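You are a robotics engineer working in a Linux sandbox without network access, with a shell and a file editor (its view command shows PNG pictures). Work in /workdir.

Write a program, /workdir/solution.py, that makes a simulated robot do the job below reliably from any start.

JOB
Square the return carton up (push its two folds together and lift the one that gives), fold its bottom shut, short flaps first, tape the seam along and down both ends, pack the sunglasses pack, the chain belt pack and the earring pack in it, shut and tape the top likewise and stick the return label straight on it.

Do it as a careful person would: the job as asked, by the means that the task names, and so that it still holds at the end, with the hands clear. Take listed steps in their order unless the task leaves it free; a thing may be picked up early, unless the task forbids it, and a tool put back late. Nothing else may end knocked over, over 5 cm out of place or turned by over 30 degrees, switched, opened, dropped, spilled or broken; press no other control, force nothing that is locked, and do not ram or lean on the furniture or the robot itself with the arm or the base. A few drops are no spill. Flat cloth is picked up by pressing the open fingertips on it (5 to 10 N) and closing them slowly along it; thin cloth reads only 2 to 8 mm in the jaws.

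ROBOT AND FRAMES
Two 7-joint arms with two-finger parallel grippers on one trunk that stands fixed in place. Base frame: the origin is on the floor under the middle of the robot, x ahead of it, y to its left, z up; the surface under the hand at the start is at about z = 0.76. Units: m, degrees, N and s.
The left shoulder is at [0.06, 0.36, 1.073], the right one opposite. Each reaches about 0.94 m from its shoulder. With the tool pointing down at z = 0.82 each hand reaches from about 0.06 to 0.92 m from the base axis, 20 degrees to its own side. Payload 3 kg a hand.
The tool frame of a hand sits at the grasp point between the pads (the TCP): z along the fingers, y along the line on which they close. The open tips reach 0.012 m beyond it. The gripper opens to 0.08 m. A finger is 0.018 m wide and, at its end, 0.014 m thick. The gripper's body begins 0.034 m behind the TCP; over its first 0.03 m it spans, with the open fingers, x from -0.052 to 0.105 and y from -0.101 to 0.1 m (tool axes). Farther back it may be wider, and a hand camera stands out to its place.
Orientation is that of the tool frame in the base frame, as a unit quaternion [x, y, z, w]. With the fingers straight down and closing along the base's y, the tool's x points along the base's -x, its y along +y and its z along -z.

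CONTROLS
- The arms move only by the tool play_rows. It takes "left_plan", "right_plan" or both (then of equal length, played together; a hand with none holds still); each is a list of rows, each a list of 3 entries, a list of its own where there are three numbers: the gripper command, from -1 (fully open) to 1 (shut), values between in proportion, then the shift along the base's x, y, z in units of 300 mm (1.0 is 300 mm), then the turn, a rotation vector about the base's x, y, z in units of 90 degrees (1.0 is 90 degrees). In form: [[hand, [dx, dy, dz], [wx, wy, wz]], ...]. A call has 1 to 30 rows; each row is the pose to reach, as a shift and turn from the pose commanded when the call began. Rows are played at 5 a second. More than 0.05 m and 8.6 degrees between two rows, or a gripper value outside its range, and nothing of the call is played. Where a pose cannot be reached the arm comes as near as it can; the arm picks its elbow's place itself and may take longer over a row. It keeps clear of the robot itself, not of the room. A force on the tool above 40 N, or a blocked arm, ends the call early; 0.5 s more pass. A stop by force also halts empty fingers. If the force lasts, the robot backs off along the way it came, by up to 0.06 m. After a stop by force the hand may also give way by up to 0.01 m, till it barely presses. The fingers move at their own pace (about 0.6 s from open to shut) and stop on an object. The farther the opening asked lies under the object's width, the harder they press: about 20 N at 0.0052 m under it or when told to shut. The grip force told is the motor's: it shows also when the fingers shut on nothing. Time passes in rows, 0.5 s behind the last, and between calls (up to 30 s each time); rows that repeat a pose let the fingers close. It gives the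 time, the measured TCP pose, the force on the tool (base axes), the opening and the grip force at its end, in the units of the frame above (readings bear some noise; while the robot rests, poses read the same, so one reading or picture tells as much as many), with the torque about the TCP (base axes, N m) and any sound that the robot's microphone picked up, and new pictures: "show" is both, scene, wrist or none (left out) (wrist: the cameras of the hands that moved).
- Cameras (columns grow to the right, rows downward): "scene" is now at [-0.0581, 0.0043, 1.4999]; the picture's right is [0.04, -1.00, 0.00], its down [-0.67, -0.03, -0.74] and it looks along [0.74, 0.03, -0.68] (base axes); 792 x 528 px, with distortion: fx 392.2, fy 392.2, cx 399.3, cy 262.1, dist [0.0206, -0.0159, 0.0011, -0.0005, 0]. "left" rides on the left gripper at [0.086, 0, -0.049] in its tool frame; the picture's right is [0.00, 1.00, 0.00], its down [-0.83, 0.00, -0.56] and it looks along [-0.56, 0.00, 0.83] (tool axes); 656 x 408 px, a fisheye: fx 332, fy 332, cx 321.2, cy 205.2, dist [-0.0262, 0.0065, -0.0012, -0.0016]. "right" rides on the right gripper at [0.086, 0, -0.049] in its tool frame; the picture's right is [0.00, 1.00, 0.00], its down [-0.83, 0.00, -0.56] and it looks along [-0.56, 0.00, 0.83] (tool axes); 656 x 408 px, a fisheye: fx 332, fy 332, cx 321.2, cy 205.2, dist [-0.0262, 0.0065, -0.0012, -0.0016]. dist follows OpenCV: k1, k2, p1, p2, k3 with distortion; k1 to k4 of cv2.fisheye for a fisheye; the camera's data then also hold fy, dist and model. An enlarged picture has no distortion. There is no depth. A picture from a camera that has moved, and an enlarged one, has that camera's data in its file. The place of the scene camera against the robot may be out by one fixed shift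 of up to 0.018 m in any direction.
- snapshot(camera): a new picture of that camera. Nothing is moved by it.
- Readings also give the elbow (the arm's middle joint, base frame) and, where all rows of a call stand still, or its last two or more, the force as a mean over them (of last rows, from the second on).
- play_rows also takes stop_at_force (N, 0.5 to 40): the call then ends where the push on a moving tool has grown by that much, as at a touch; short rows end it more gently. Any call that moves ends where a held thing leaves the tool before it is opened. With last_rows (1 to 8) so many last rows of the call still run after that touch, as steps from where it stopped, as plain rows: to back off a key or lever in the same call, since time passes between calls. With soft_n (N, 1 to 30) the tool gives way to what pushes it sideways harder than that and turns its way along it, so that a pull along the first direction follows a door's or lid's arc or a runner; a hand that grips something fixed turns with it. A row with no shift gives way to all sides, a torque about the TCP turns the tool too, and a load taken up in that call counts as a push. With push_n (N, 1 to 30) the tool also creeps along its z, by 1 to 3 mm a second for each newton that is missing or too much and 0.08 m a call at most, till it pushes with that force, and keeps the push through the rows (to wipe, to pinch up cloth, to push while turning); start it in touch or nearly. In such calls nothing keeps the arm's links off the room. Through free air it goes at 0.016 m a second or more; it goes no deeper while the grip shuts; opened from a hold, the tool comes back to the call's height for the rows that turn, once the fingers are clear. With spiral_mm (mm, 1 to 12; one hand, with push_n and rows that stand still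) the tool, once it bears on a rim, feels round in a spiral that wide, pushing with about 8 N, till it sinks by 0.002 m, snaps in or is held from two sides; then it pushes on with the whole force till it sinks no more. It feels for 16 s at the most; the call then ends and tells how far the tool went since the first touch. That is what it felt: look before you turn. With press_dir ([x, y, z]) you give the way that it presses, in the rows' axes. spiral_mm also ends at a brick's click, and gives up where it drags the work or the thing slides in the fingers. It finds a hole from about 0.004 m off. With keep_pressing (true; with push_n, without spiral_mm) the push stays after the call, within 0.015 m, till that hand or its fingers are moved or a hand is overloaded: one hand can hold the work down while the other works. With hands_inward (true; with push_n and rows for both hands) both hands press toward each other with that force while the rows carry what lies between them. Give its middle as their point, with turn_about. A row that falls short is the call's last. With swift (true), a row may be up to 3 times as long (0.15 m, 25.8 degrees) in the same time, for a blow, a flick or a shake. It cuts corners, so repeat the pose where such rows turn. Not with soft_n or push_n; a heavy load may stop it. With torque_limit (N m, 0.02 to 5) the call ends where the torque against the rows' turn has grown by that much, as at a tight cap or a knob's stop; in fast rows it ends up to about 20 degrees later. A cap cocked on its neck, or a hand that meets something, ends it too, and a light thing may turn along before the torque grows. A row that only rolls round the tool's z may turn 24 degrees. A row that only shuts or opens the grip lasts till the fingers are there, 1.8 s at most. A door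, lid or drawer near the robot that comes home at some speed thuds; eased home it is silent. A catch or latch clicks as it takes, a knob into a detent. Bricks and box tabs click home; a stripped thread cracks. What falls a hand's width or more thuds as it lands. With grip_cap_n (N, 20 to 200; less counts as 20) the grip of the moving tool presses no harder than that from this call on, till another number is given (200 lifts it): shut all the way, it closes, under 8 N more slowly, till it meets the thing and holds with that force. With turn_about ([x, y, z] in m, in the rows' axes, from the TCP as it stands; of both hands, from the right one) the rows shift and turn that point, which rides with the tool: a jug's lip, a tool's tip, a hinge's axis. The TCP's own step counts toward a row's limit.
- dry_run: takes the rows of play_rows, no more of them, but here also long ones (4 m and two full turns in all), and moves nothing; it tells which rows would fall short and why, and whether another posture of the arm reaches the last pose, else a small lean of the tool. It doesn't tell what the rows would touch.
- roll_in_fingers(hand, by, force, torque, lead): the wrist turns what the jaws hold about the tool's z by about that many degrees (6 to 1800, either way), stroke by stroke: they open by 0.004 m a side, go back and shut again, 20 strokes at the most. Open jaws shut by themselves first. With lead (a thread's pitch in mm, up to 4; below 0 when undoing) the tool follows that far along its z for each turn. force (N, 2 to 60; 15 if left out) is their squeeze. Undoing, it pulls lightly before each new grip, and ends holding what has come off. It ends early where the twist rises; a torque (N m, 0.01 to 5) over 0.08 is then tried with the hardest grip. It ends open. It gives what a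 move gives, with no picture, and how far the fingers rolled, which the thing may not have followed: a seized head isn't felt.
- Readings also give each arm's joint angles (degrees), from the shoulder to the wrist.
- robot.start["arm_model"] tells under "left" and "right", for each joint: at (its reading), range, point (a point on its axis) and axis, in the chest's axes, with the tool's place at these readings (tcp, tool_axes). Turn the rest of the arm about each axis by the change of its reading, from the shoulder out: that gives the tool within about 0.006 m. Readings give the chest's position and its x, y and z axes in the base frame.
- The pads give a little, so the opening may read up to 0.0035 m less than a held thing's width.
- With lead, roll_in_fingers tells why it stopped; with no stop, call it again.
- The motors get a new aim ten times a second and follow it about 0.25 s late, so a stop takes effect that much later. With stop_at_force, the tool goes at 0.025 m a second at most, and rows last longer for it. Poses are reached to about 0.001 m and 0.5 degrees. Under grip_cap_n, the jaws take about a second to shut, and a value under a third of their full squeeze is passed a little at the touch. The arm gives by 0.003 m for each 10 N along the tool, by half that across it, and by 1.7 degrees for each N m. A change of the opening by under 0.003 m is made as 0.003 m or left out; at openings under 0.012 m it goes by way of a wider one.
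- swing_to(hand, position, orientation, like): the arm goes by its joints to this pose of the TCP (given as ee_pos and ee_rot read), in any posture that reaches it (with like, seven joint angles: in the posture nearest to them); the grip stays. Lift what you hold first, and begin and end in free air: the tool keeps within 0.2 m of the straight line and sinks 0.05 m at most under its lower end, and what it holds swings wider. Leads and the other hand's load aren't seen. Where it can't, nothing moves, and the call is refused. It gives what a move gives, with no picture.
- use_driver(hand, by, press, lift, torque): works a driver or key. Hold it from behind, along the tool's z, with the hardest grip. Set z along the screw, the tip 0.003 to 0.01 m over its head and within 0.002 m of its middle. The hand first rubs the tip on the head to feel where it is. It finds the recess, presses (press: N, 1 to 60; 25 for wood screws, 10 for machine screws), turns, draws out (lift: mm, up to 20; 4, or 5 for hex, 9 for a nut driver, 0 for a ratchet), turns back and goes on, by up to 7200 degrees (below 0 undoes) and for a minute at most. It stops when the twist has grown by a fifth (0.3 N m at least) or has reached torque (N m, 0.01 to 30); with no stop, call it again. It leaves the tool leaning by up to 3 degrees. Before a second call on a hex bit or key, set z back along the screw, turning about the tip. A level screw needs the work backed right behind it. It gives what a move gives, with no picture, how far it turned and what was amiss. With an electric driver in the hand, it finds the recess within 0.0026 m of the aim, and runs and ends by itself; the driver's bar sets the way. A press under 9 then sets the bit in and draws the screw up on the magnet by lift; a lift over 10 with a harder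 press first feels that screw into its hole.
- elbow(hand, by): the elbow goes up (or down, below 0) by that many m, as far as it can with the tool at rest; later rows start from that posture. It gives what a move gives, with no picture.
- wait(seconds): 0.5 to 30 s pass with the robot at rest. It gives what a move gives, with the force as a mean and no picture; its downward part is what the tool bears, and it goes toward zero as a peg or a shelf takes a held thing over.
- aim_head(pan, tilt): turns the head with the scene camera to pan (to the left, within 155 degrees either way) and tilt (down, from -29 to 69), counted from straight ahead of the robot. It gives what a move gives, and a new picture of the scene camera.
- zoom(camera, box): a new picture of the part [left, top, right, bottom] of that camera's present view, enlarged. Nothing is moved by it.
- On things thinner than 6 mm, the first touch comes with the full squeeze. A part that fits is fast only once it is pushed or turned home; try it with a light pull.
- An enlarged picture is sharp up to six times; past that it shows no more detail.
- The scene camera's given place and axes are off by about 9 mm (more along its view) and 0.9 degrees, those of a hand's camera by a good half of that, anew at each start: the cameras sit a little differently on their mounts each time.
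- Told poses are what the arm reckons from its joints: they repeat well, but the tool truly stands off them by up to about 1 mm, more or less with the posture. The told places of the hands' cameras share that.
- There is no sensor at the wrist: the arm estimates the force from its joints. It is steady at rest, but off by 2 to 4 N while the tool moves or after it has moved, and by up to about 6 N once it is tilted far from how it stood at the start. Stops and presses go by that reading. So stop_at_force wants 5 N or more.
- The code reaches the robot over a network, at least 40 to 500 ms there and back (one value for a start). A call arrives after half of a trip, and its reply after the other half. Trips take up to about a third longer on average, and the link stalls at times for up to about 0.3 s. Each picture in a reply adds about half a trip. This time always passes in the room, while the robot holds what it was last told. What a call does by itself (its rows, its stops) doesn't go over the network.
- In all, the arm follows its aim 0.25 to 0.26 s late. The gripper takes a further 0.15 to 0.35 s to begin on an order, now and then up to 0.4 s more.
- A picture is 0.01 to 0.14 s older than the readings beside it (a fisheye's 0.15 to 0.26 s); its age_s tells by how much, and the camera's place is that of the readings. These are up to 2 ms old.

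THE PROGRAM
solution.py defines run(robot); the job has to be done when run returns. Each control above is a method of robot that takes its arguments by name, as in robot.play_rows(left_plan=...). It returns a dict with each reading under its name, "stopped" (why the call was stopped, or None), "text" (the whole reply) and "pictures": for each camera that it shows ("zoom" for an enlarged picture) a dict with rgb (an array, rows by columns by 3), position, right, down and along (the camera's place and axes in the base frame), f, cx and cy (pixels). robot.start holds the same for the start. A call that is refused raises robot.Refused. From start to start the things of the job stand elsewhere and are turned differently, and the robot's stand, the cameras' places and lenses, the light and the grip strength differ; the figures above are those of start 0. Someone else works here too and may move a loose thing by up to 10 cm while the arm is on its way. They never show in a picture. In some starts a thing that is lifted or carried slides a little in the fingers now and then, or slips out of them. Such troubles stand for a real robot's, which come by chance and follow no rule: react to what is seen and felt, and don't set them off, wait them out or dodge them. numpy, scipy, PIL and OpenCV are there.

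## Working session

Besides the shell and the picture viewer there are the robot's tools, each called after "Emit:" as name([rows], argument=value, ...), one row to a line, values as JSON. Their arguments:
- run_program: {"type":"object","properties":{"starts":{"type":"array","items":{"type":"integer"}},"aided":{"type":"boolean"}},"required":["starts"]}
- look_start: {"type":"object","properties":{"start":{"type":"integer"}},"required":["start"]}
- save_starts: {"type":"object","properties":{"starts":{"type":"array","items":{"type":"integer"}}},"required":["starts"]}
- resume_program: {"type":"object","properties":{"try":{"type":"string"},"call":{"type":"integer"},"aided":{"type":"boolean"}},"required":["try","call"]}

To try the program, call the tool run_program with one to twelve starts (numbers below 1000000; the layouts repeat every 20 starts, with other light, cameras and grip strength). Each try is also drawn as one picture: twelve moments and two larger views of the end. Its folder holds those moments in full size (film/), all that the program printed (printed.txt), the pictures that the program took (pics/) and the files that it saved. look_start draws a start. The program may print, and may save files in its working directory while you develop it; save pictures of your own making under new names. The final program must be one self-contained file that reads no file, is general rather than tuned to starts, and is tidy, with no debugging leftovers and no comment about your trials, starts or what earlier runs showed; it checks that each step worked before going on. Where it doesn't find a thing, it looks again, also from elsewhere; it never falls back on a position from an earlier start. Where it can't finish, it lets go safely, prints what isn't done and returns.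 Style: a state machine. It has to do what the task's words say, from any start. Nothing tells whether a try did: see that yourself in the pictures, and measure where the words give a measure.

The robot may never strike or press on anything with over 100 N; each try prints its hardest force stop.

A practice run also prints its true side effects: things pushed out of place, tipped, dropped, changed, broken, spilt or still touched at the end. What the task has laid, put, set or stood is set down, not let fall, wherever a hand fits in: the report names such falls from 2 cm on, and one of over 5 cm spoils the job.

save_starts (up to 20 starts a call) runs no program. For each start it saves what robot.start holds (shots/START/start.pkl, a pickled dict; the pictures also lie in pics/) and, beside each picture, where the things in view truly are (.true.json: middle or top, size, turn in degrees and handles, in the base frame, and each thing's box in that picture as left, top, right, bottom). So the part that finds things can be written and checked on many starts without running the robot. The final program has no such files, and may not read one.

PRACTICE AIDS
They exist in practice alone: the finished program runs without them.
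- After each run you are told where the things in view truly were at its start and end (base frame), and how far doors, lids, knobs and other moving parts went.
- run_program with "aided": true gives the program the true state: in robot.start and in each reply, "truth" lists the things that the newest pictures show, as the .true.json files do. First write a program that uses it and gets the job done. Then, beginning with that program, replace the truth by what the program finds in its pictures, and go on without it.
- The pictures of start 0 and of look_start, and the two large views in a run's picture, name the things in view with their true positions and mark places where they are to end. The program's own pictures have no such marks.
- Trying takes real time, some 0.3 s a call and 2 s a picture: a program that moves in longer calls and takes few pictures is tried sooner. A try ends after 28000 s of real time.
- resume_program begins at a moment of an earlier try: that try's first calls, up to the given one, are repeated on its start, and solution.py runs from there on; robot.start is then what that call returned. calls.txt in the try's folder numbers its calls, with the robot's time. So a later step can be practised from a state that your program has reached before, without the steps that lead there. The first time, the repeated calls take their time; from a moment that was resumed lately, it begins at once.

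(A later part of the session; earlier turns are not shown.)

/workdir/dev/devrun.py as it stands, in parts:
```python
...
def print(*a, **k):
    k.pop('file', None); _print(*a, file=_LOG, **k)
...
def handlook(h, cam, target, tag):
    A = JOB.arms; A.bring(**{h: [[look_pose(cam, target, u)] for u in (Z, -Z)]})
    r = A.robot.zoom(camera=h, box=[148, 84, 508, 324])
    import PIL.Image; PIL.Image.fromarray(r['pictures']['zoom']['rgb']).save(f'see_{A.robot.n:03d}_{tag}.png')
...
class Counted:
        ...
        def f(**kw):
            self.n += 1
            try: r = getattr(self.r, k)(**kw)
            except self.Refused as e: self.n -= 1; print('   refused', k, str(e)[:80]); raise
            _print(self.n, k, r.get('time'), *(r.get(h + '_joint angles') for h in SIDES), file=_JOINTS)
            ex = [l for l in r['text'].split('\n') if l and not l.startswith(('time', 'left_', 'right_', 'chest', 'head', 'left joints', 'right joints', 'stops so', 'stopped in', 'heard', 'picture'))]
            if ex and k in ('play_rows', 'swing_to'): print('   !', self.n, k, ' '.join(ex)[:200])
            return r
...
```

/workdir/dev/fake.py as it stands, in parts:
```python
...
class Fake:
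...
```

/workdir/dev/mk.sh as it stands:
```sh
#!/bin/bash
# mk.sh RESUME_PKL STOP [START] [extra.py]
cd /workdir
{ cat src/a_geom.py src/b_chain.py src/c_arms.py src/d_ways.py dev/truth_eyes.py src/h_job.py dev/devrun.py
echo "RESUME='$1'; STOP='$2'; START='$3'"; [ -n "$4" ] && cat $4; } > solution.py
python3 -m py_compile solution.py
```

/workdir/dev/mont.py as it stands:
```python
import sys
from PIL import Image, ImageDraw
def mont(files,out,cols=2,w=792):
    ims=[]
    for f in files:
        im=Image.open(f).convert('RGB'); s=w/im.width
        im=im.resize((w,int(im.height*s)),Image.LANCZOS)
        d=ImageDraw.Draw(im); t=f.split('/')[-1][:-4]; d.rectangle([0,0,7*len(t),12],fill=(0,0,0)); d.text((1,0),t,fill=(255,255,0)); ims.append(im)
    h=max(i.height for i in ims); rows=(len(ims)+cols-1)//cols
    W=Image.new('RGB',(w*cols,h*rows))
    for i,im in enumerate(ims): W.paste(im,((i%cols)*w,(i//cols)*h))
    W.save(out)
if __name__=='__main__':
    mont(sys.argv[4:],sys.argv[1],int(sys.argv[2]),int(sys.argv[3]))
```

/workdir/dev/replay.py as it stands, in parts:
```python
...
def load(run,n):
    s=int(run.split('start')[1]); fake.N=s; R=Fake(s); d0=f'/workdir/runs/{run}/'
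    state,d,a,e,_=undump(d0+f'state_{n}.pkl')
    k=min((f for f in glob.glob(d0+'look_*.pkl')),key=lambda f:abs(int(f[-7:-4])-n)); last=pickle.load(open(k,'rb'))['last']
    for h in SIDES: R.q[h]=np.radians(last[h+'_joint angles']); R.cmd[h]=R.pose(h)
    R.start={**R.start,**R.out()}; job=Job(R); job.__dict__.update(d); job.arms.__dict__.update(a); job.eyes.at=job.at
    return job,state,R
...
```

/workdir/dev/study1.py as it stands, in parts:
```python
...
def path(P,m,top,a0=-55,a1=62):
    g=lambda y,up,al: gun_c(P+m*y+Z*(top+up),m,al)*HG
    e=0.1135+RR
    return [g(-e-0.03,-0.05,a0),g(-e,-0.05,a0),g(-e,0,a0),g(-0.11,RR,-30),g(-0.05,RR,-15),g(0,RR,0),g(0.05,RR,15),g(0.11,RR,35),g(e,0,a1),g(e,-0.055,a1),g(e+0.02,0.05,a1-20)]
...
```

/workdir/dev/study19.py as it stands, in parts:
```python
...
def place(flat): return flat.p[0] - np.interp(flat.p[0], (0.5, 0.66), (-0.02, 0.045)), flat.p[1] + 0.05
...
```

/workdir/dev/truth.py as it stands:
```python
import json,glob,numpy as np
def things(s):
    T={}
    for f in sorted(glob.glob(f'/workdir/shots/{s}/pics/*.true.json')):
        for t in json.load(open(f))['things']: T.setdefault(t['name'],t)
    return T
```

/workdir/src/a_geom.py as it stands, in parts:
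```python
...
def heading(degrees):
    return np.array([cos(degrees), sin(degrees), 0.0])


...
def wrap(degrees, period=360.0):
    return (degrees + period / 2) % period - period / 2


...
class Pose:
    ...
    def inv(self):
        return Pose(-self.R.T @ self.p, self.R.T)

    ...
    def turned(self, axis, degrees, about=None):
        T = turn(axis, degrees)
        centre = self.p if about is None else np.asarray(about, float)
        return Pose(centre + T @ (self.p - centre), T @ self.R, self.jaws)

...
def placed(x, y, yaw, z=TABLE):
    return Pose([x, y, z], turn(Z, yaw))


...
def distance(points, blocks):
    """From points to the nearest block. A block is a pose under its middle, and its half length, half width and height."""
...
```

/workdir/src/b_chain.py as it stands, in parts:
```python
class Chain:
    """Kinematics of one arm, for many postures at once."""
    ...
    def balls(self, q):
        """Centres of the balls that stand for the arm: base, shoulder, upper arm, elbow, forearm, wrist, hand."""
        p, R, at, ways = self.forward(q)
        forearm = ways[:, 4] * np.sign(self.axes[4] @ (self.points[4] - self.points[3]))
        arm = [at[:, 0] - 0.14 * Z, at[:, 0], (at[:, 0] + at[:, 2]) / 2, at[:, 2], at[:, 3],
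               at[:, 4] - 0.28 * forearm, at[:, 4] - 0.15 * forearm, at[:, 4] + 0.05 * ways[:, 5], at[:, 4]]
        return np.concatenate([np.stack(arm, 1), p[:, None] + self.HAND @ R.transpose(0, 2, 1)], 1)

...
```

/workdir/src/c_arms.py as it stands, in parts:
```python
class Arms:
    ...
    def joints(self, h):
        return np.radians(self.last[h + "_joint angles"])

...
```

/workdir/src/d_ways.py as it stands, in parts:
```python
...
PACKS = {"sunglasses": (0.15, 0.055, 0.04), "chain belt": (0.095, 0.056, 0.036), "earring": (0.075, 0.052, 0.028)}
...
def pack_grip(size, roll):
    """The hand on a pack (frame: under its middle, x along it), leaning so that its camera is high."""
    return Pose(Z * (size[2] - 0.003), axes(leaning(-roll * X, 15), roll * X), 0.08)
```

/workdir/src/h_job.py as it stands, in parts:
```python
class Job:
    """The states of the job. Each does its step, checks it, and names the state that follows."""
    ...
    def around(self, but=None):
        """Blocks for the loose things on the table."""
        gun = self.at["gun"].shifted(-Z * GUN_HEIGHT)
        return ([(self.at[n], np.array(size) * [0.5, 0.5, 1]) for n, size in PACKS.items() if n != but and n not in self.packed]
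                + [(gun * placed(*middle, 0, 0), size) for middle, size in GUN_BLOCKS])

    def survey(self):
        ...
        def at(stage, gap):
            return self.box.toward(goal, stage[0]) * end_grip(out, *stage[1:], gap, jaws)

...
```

View /workdir/runs/050_start0/film.png

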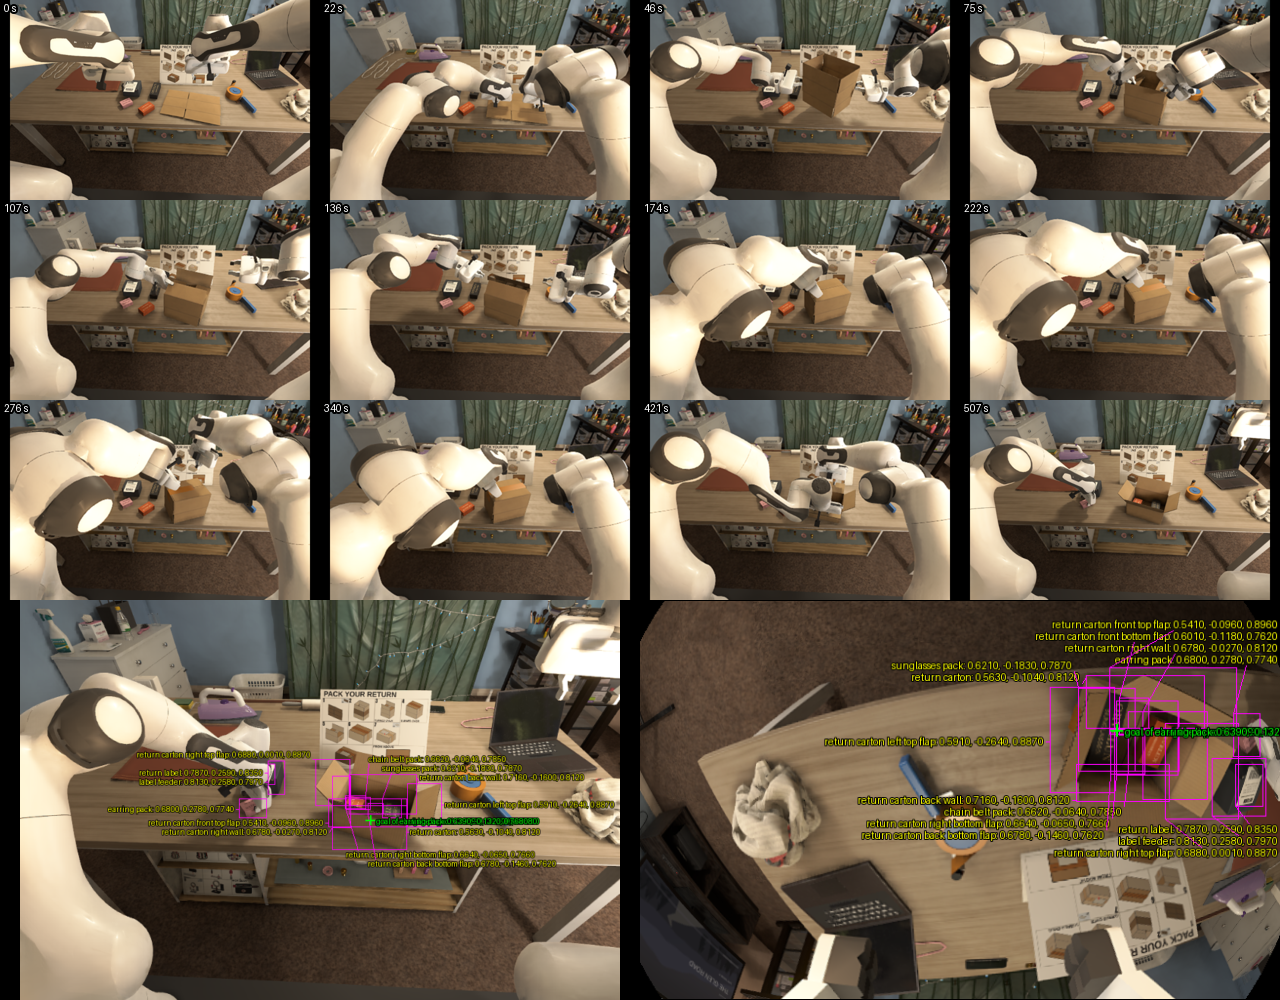

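```bash
cd /workdir; cat dev/replay.py; awk '$1>=243 && $1<=262' runs/050_start0/joints.txt | cut -c1-120; cat > /tmp/s.py <<'E'
import sys,pickle
src=''.join(open('/workdir/'+f).read() for f in ('src/a_geom.py','src/b_chain.py','src/c_arms.py','src/d_ways.py'))
exec(src)
st=pickle.load(open('/workdir/shots/0/start.pkl','rb'))
C=Chain(st['arm_model']['left'],np.array([0,0,1.073]))
import re
box=placed(.635,-.114,78)
for l in open('/workdir/runs/050_start0/joints.txt'):
    n=int(l.split()[0])
    if n in (250,251,252,260):
        q=np.radians(eval(re.findall(r'\[.*?\]',l)[0]))
        print(n,np.round((box.inv()*C.balls(q[None])[0][4:11])*1000).tolist())
E
python3 /tmp/s.py
python3 - <<'E'
import sys; sys.path.insert(0,'/workdir/dev')
from truth import things
import numpy as np
for n in range(20):
    T=things(n); L=T['return label']; f=np.array(L['centre'])
    print(n,'label',np.round(f[:2],2),round(L['yaw']),*[f"| {k[:3]} {np.round(np.array(T[k+' pack']['centre'])[:2]-f[:2],2)} {T[k+' pack']['yaw']:.0f}" for k in ('sunglasses','chain belt','earring') if k+' pack' in T])
E
```

```text
"""offline replay of one state of a run in the kinematic fake"""
import sys,glob; sys.path.insert(0,'/workdir/dev')
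from fake import *
import fake
np.set_printoptions(linewidth=200,suppress=True,precision=2)
def undump(path):
    class U(pickle.Unpickler):
        def persistent_load(self, pid):
            o = object.__new__(getattr(fake,pid[0])); o.__dict__.update(pid[1]); return o
    return U(open(path, 'rb')).load()
def load(run,n):
    s=int(run.split('start')[1]); fake.N=s; R=Fake(s); d0=f'/workdir/runs/{run}/'
    state,d,a,e,_=undump(d0+f'state_{n}.pkl')
    k=min((f for f in glob.glob(d0+'look_*.pkl')),key=lambda f:abs(int(f[-7:-4])-n)); last=pickle.load(open(k,'rb'))['last']
    for h in SIDES: R.q[h]=np.radians(last[h+'_joint angles']); R.cmd[h]=R.pose(h)
    R.start={**R.start,**R.out()}; job=Job(R); job.__dict__.update(d); job.arms.__dict__.update(a); job.eyes.at=job.at
    return job,state,R
if __name__=='__main__':
    job,state,R=load(sys.argv[1],int(sys.argv[2])); sw=Arms.swing
    def swing(self,h,posture,splits=2):
        if splits==2:
            q=np.linspace(self.joints(h),posture,9); Rm=self.chains[h].forward(q)[1]
            print(h,np.degrees(q[0]).round(),np.degrees(posture).round(),'apart',self.apart(h,q), *(['g',(GUN_GRIP.R@Rm.transpose(0,2,1)@-Z).round(1).tolist()] if self.load[h] else []))
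        return sw(self,h,posture,splits)
    Arms.swing=swing
    getattr(job,state)()
243 swing_to 429.6 [-16.7, 29.4, 67.9, 114.6, -60.8, 45.7, 70.9] [-10.3, -25.0, 0.3, 115.0, 0.1, 90.0, -0.2]
244 swing_to 435.8 [-3.1, 57.1, 37.7, 67.2, -42.4, 53.2, -149.2] [-10.3, -25.0, 0.2, 115.0, 0.1, 90.0, -0.3]
245 play_rows 437.2 [-3.2, 57.0, 37.5, 67.5, -42.4, 53.0, -148.6] [-10.3, -25.0, 0.2, 115.0, 0.1, 90.0, -0.3]
246 zoom None None None
247 snapshot None None None
248 snapshot None None None
249 play_rows 439.7 [-0.9, 64.7, 33.5, 65.7, -45.0, 46.1, -146.9] [-10.3, -25.1, 0.2, 115.0, 0.1, 90.0, -0.3]
250 play_rows 441.2 [0.1, 67.9, 32.3, 64.0, -45.6, 44.4, -146.8] [-10.3, -25.1, 0.2, 115.0, 0.1, 90.0, -0.3]
251 play_rows 443.2 [0.1, 67.9, 32.3, 63.9, -45.6, 44.4, -146.8] [-10.3, -25.0, 0.2, 115.0, 0.1, 90.0, -0.3]
252 play_rows 445.2 [-2.7, 55.0, 36.9, 67.4, -40.3, 54.2, -149.5] [-10.3, -25.0, 0.2, 115.0, 0.1, 90.0, -0.3]
253 swing_to 446.8 [-9.2, 41.1, 41.9, 77.8, -35.1, 58.0, -150.1] [-10.3, -25.0, 0.2, 115.0, 0.1, 90.0, -0.3]
254 swing_to 448.7 [-8.0, 59.5, 70.1, 85.7, -54.3, 46.6, -124.3] [-10.3, -25.1, 0.2, 115.1, 0.1, 90.0, -0.3]
255 play_rows 449.7 [-8.2, 59.4, 70.0, 86.1, -54.4, 46.0, -123.8] [-10.3, -25.0, 0.2, 115.0, 0.1, 90.0, -0.3]
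256 zoom None None None
257 snapshot None None None
258 snapshot None None None
259 play_rows 452.7 [-4.5, 63.7, 60.9, 87.9, -60.2, 36.1, -118.6] [-10.3, -25.1, 0.2, 115.0, 0.1, 90.0, -0.3]
260 play_rows 456.3 [-0.3, 72.0, 53.9, 83.8, -65.7, 29.4, -117.2] [-10.3, -25.0, 0.2, 115.0, 0.1, 90.0, -0.3]
261 play_rows 458.3 [-0.2, 71.9, 53.9, 83.8, -65.7, 29.4, -117.2] [-10.3, -25.0, 0.2, 115.0, 0.1, 90.0, -0.3]
262 play_rows 461.1 [-7.6, 57.4, 68.3, 87.1, -54.0, 44.5, -121.0] [-10.3, -25.0, 0.2, 115.0, 0.1, 90.0, -0.3]
250 [[367.0, 340.0, 367.0], [363.0, 207.0, 367.0], [321.0, 106.0, 297.0], [315.0, -34.0, 223.0], [272.0, -10.0, 216.0], [229.0, -84.0, 238.0], [230.0, -102.0, 171.0]]
251 [[367.0, 340.0, 367.0], [363.0, 207.0, 368.0], [321.0, 106.0, 298.0], [316.0, -34.0, 224.0], [272.0, -11.0, 217.0], [229.0, -84.0, 239.0], [230.0, -102.0, 171.0]]
252 [[371.0, 361.0, 440.0], [366.0, 231.0, 465.0], [320.0, 120.0, 415.0], [313.0, -29.0, 364.0], [268.0, -8.0, 357.0], [229.0, -84.0, 380.0], [230.0, -102.0, 312.0]]
260 [[346.0, 338.0, 364.0], [294.0, 219.0, 340.0], [200.0, 160.0, 272.0], [117.0, 50.0, 195.0], [91.0, 93.0, 194.0], [26.0, 55.0, 239.0], [-3.0, 36.0, 178.0]]
0 label [0.79 0.26] -93 | sun [ 0.03 -0.17] -98 | cha [-0.16 -0.13] 46 | ear [-0.11  0.02] 38
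1 label [0.7  0.25] -89 | sun [-0.02 -0.13] -74 | cha [-0.18 -0.16] -94 | ear [-0.12  0.02] -17
2 label [0.74 0.25] -97 | sun [ 0.03 -0.13] -98 | cha [-0.21 -0.1 ] -52 | ear [-0.15  0.02] 178
3 label [0.58 0.28] -97 | sun [ 0.02 -0.14] -82 | cha [-0.15 -0.16] -62 | ear [-0.14 -0.03] 60
4 label [0.67 0.25] -119 | sun [ 0.04 -0.18] -89 | cha [-0.14 -0.18] 137 | ear [-0.14 -0.06] -92
5 label [0.64 0.25] -82 | sun [-0.02 -0.15] -91 | cha [-0.18 -0.13] 66 | ear [-0.11 -0.02] -143
6 label [0.61 0.23] -79 | sun [ 0.04 -0.16] -102 | cha [-0.12 -0.13] -109 | ear [-0.12 -0.  ] -125
7 label [0.69 0.29] -93 | sun [ 0.03 -0.15] -76 | cha [-0.2  -0.18] 39 | ear [-0.18 -0.04] -11
8 label [0.65 0.14] -83 | sun [-0.01 -0.13] -90 | cha [-0.18 -0.16] 67 | ear [-0.16 -0.04] -24
9 label [0.65 0.2 ] -88 | sun [ 0.01 -0.15] -92 | cha [-0.17 -0.13] 174 | ear [-0.11 -0.03] -179
10 label [0.8  0.26] -94 | sun [ 0.02 -0.13] -97 | cha [-0.15 -0.17] 60 | ear [-0.2  -0.06] 110
11 label [0.7  0.18] -90 | sun [ 0.02 -0.19] -103 | cha [-0.21 -0.19] -3 | ear [-0.19 -0.02] 1
12 label [0.72 0.33] -101 | sun [ 0.01 -0.13] -98 | cha [-0.14 -0.19] -29 | ear [-0.13 -0.03] -148
13 label [0.64 0.27] -80 | sun [ 0.02 -0.14] -66 | cha [-0.18 -0.17] -126 | ear [-0.19 -0.06] -75
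14 label [0.75 0.26] -96 | sun [ 0.01 -0.13] -102 | cha [-0.22 -0.12] 172 | ear [-0.11  0.  ] 147
15 label [0.72 0.29] -91 | sun [ 0.02 -0.14] -85 | cha [-0.16 -0.18] -48 | ear [-0.12 -0.02] 151
16 label [0.7 0.2] -96 | sun [-0.01 -0.16] -74 | cha [-0.18 -0.12] -123 | ear [-0.16  0.  ] -160
17 label [0.74 0.14] -80 | sun [ 0.03 -0.15] -78 | cha [-0.19 -0.12] -93 | ear [-0.13  0.01] 40
18 label [0.68 0.22] -77 | sun [ 0.   -0.17] -72 | cha [-0.19 -0.13] -54 | ear [-0.11 -0.02] 109
19 label [0.7  0.15] -89 | sun [ 0.03 -0.15] -84 | cha [-0.14 -0.16] -91 | ear [-0.15  0.01] -119
```

```bash
cd /workdir; python3 - <<'E'
import json,glob
for f in sorted(glob.glob('shots/0/pics/*left*.true.json'))+sorted(glob.glob('shots/3/pics/*left*.true.json')):
    d=json.load(open(f))
    for t in (d if isinstance(d,list) else d.get('things',d)):
        if 'label' in str(t.get('name')): print(f[:8],t)
E
cat > dev/ex.py <<'E'
RECORD = False
def exp(self):
    A = self.arms; self.survey(); L = self.at['label']; print(L.p, L.yaw)
    d = heading(wrap(L.yaw + 90, 180)); s = np.cross(Z, d)
    for k, cam in enumerate((L.p - d * 0.17 + s * 0.1 + Z * 0.1, L.p + s * 0.24 + Z * 0.08, L.p - d * 0.02 + Z * 0.22)):
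        try: handlook('left', cam, L.p - Z * 0.015 + d * 0.01, f'feeder{k}')
        except Exception as e: print(e)
Job.exp = exp
E
dev/mk.sh "" "" exp dev/ex.py
```

```text
shots/0/ {'name': 'return label', 'centre': [0.787, 0.259, 0.835], 'size': [0.076, 0.114, 0.0], 'yaw': -93.0, 'tilt': 0, 'foot_top_z': [0.834, 0.836], 'box': [308, 291, 364, 338]}
shots/3/ {'name': 'return label', 'centre': [0.579, 0.279, 0.835], 'size': [0.076, 0.114, 0.0], 'yaw': -97.0, 'tilt': 0, 'foot_top_z': [0.834, 0.836], 'box': [314, 170, 431, 286]}
shots/3/ {'name': 'label feeder', 'centre': [0.605, 0.276, 0.797], 'size': [0.12, 0.118, 0.075], 'yaw': -97.0, 'tilt': 0, 'foot_top_z': [0.76, 0.835], 'box': [289, 161, 439, 303]}
```

Emit:
run_program(starts=[3], aided=true)

```text
start 3: the program ran to its end; ended at 27 s after 36 calls; force stops 0; side effects: none; picture: runs/051_start3/film.png
truly, at the start (base frame, m): return carton middle [0.442, -0.144, 0.762], turned -64.0 degrees; sunglasses pack middle [0.594, 0.143, 0.78], turned -82.0 degrees; return carton inside top [0.401, -0.164, 0.843], turned -64.0 degrees; chain belt pack middle [0.424, 0.124, 0.778], turned -62.0 degrees; earring pack middle [0.441, 0.248, 0.774], turned 60.0 degrees; return label middle [0.579, 0.279, 0.835], turned -97.0 degrees; label feeder middle [0.605, 0.276, 0.797], turned -97.0 degrees; return carton left wall middle [0.428, -0.117, 0.768], turned to 2.0 degrees (shut 90.0, open 0.0); return carton left top flap middle [0.507, -0.079, 0.768], turned to 0.0 degrees (shut 90.0, open 0.0); return carton front top flap middle [0.524, -0.105, 0.762], turned to 0.0 degrees (shut 90.0, open 0.0); return carton back wall middle [0.511, -0.288, 0.771], turned to 178.0 degrees (shut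 90.0, open 0.0); return carton back top flap middle [0.593, -0.249, 0.771], turned to 0.0 degrees (shut 90.0, open 0.0); return carton left bottom flap middle [0.35, -0.155, 0.768], turned to 0.0 degrees (shut 90.0, open 0.0); return carton front bottom flap middle [0.359, -0.184, 0.762], turned to 0.0 degrees (shut 90.0, open 0.0); return carton back bottom flap middle [0.428, -0.328, 0.771], turned to 0.0 degrees (shut 90.0, open 0.0); leaflet middle [0.82, -0.15, 0.893], turned -90.0 degrees
truly, at the end (base frame, m): return carton middle [0.442, -0.144, 0.762], turned -64.0 degrees; sunglasses pack middle [0.594, 0.143, 0.78], turned -82.0 degrees; return carton inside top [0.401, -0.164, 0.843], turned -64.0 degrees; chain belt pack middle [0.424, 0.124, 0.778], turned -62.0 degrees; earring pack middle [0.441, 0.248, 0.774], turned 60.0 degrees; return label middle [0.579, 0.279, 0.835], turned -97.0 degrees; label feeder middle [0.605, 0.276, 0.797], turned -97.0 degrees; ironing pad middle [0.835, 0.62, 0.764], turned -90.0 degrees; rust skirt middle [0.834, 0.62, 0.769], its own corners (two of the hem, then the upper outer ends) [[0.621, 0.864, 0.765], [0.621, 0.377, 0.761], [1.059, 0.445, 0.765], [1.059, 0.794, 0.766]], the middle of its top edge [1.059, 0.63, 0.763], 100% lying open; return carton left top flap middle [0.507, -0.079, 0.768], turned to 0.0 degrees (shut 90.0, open 0.0)
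truly, parts that move: return carton left wall turns from 90 (shut) to 0 (open) degrees: 2 at the start, 2 to 2 on the way, 2 at the end; return carton left top flap turns from 90 (shut) to 0 (open) degrees: 0 at the start, 0 to 0 on the way, 0 at the end; return carton front top flap turns from 90 (shut) to 0 (open) degrees: 0 at the start, 0 to 0 on the way, 0 at the end; return carton back wall turns from 90 (shut) to 0 (open) degrees: 178 at the start, 178 to 178 on the way, 178 at the end; return carton back top flap turns from 90 (shut) to 0 (open) degrees: 0 at the start, 0 to 0 on the way, 0 at the end; return carton left bottom flap turns from 90 (shut) to 0 (open) degrees: 0 at the start, 0 to 0 on the way, 0 at the end; return carton front bottom flap turns from 90 (shut) to 0 (open) degrees: 0 at the start, 0 to 0 on the way, 0 at the end; return carton back bottom flap turns from 90 (shut) to 0 (open) degrees: 0 at the start, 0 to 0 on the way, 0 at the end
```

```bash
cd /workdir; cat runs/051_start3/log.txt | tail -5; python3 dev/mont.py /tmp/m.png 2 640 runs/051_start3/see_*feeder*.png
```

```text
   refused swing_to it found no way there; nothing moved
   refused swing_to it found no way there; nothing moved
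   refused swing_to it found no way there; nothing moved
   refused swing_to it found no way there; nothing moved
   refused swing_to it found no way there; nothing moved
```

View /tmp/m.png

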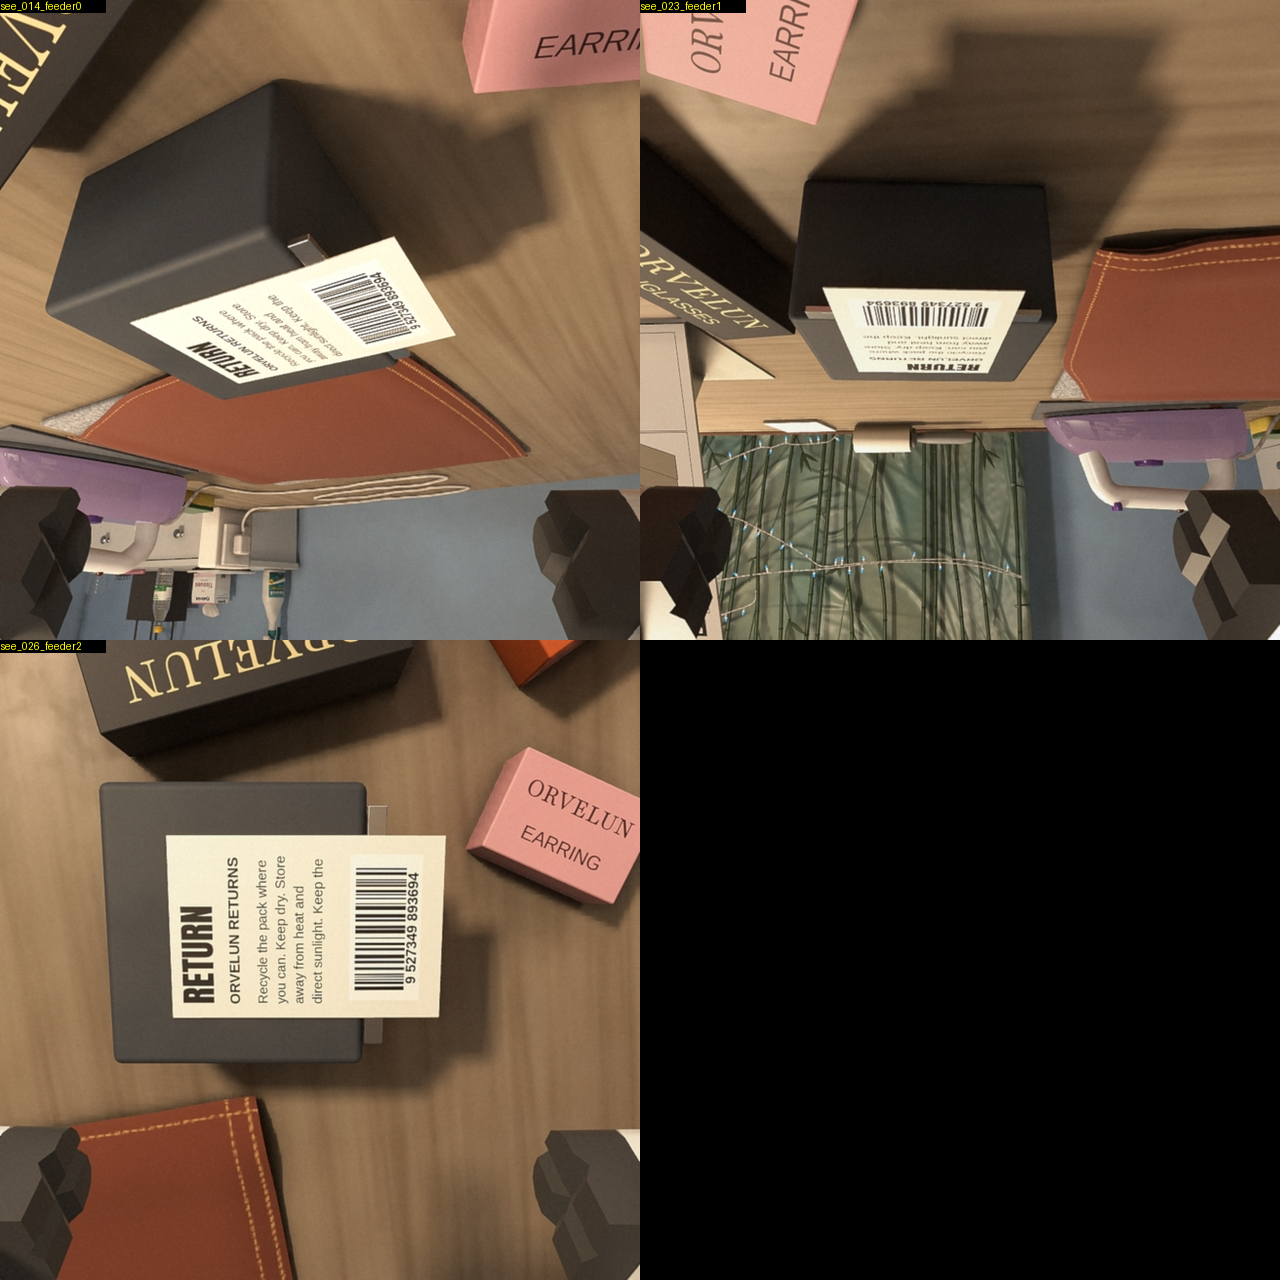

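```bash
cd /workdir; cat > /tmp/s.py <<'E'
import sys; sys.path.insert(0,'/workdir/dev')
from fake import *
import fake
HULL=np.array([[x,y,z] for x in (-.018,.018) for y in np.linspace(-.101,.101,11) for z in (-.034,-.075,-.115)]+[[x,y,z] for x,z in ((.098,-.052),(.113,-.072),(-.052,-.05)) for y in (-.015,.015)]+[[x,y,z] for x in (-.009,.009) for y in (-.055,.055) for z in (.012,-.015)])
for n in range(20):
    fake.N=n; R=Fake(n); job=Job(R); job.survey()
    L=job.at['label']; d=heading(wrap(L.yaw,180)); feeder=(placed(*(L.p+0.0145*d)[:2],L.yaw),(0.0715,0.059,0.076))
    out=f'{n:2d}'
    for dy in (0,-0.04):
      box=placed(job.place[0],job.place[1]+dy,77); B=[(box,(.172,.082,.16)),(box,(.11,.132,.172))]; job.packed=[]; out+=' ||'
      for name,size in PACKS.items():
        best=[]
        for tilt in (0,8,-8,15,-15):
          for roll in (1,-1):
            g=job.at[name]*pack_grip(size,roll); g=g.turned(job.at[name].R[:,0],tilt)
            P=g*HULL; c=[distance(P,b).min() for b in ([feeder],B,job.around(name))]
            best.append((min(min(c),.008)-abs(tilt)*.0002,tilt,c))
        b=max(best,key=lambda b:b[0]); out+=f' {b[1]:3d}:'+'/'.join(f'{min(99,v*1000):.0f}' for v in b[2][:2]).ljust(6)+('' if b[2][2]>.004 else '*')
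        job.packed.append(name)
    print(out)
E
OMP_NUM_THREADS=1 python3 /tmp/s.py
```

```text
 0 ||   0:12/28    0:22/11    0:-1/99  ||   0:12/38    0:22/43    0:-1/99 
 1 ||   8:0/-9   -15:80/-16 -15:-2/99  ||  15:9/7     -8:97/13  -15:-2/99 
 2 ||  15:8/26     0:90/30   15:3/99   ||  15:8/33     0:81/42   15:3/99  
 3 ||  15:14/17    0:74/12    0:12/99  ||  15:14/56    0:67/41    0:12/99 
 4 ||   8:12/34    0:99/30    0:27/99  ||   8:12/64    0:99/65    0:27/99 
 5 ||   0:-7/-2    0:63/25    8:-3/99  ||  15:15/16    0:63/40    8:-3/99 
 6 ||   8:16/32    0:29/65    0:12/99  ||   8:16/71    0:29/98    0:12/99 
 7 ||   8:8/34     0:89/49    0:24/99  ||   8:8/73     0:89/82    0:24/99 
 8 ||  15:9/4      0:86/16    0:12/99  ||  15:9/26     0:66/12    0:12/99 
 9 ||  -8:-15/-18   0:55/4    15:-6/88  ||   0:-9/-1    0:55/31   15:-6/99 
10 ||  15:9/32    15:38/-7    0:74/85  ||  15:9/71     0:48/19    0:74/99 
11 ||   0:31/-5  -15:99/-6    0:33/99  ||  -8:27/8     0:99/16    0:33/99 
12 ||  15:9/8      0:97/8    15:11/99  ||  15:9/44     0:86/10   15:11/99 
13 ||  15:10/20    0:62/22    0:64/87  ||  15:14/21    0:70/29    0:64/99 
14 ||   0:-11/-17   0:73/13   15:1/99   ||   8:0/2      0:73/53   15:1/99  
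15 ||  15:11/31  -15:95/-13  15:6/99   ||  15:14/34    0:96/18   15:6/99  
16 ||   8:7/28     0:52/42    8:9/99   ||   0:8/25     0:52/66    8:9/99  
17 ||  15:14/12    0:82/1     0:4/99   ||  15:14/25    0:82/10    0:4/99  
18 ||   8:11/11    0:86/17    0:25/99  ||   0:8/25     0:86/50    0:25/99 
19 ||  15:15/27  -15:49/-16   0:31/99  ||  15:16/20   -8:78/15    0:31/99 
```

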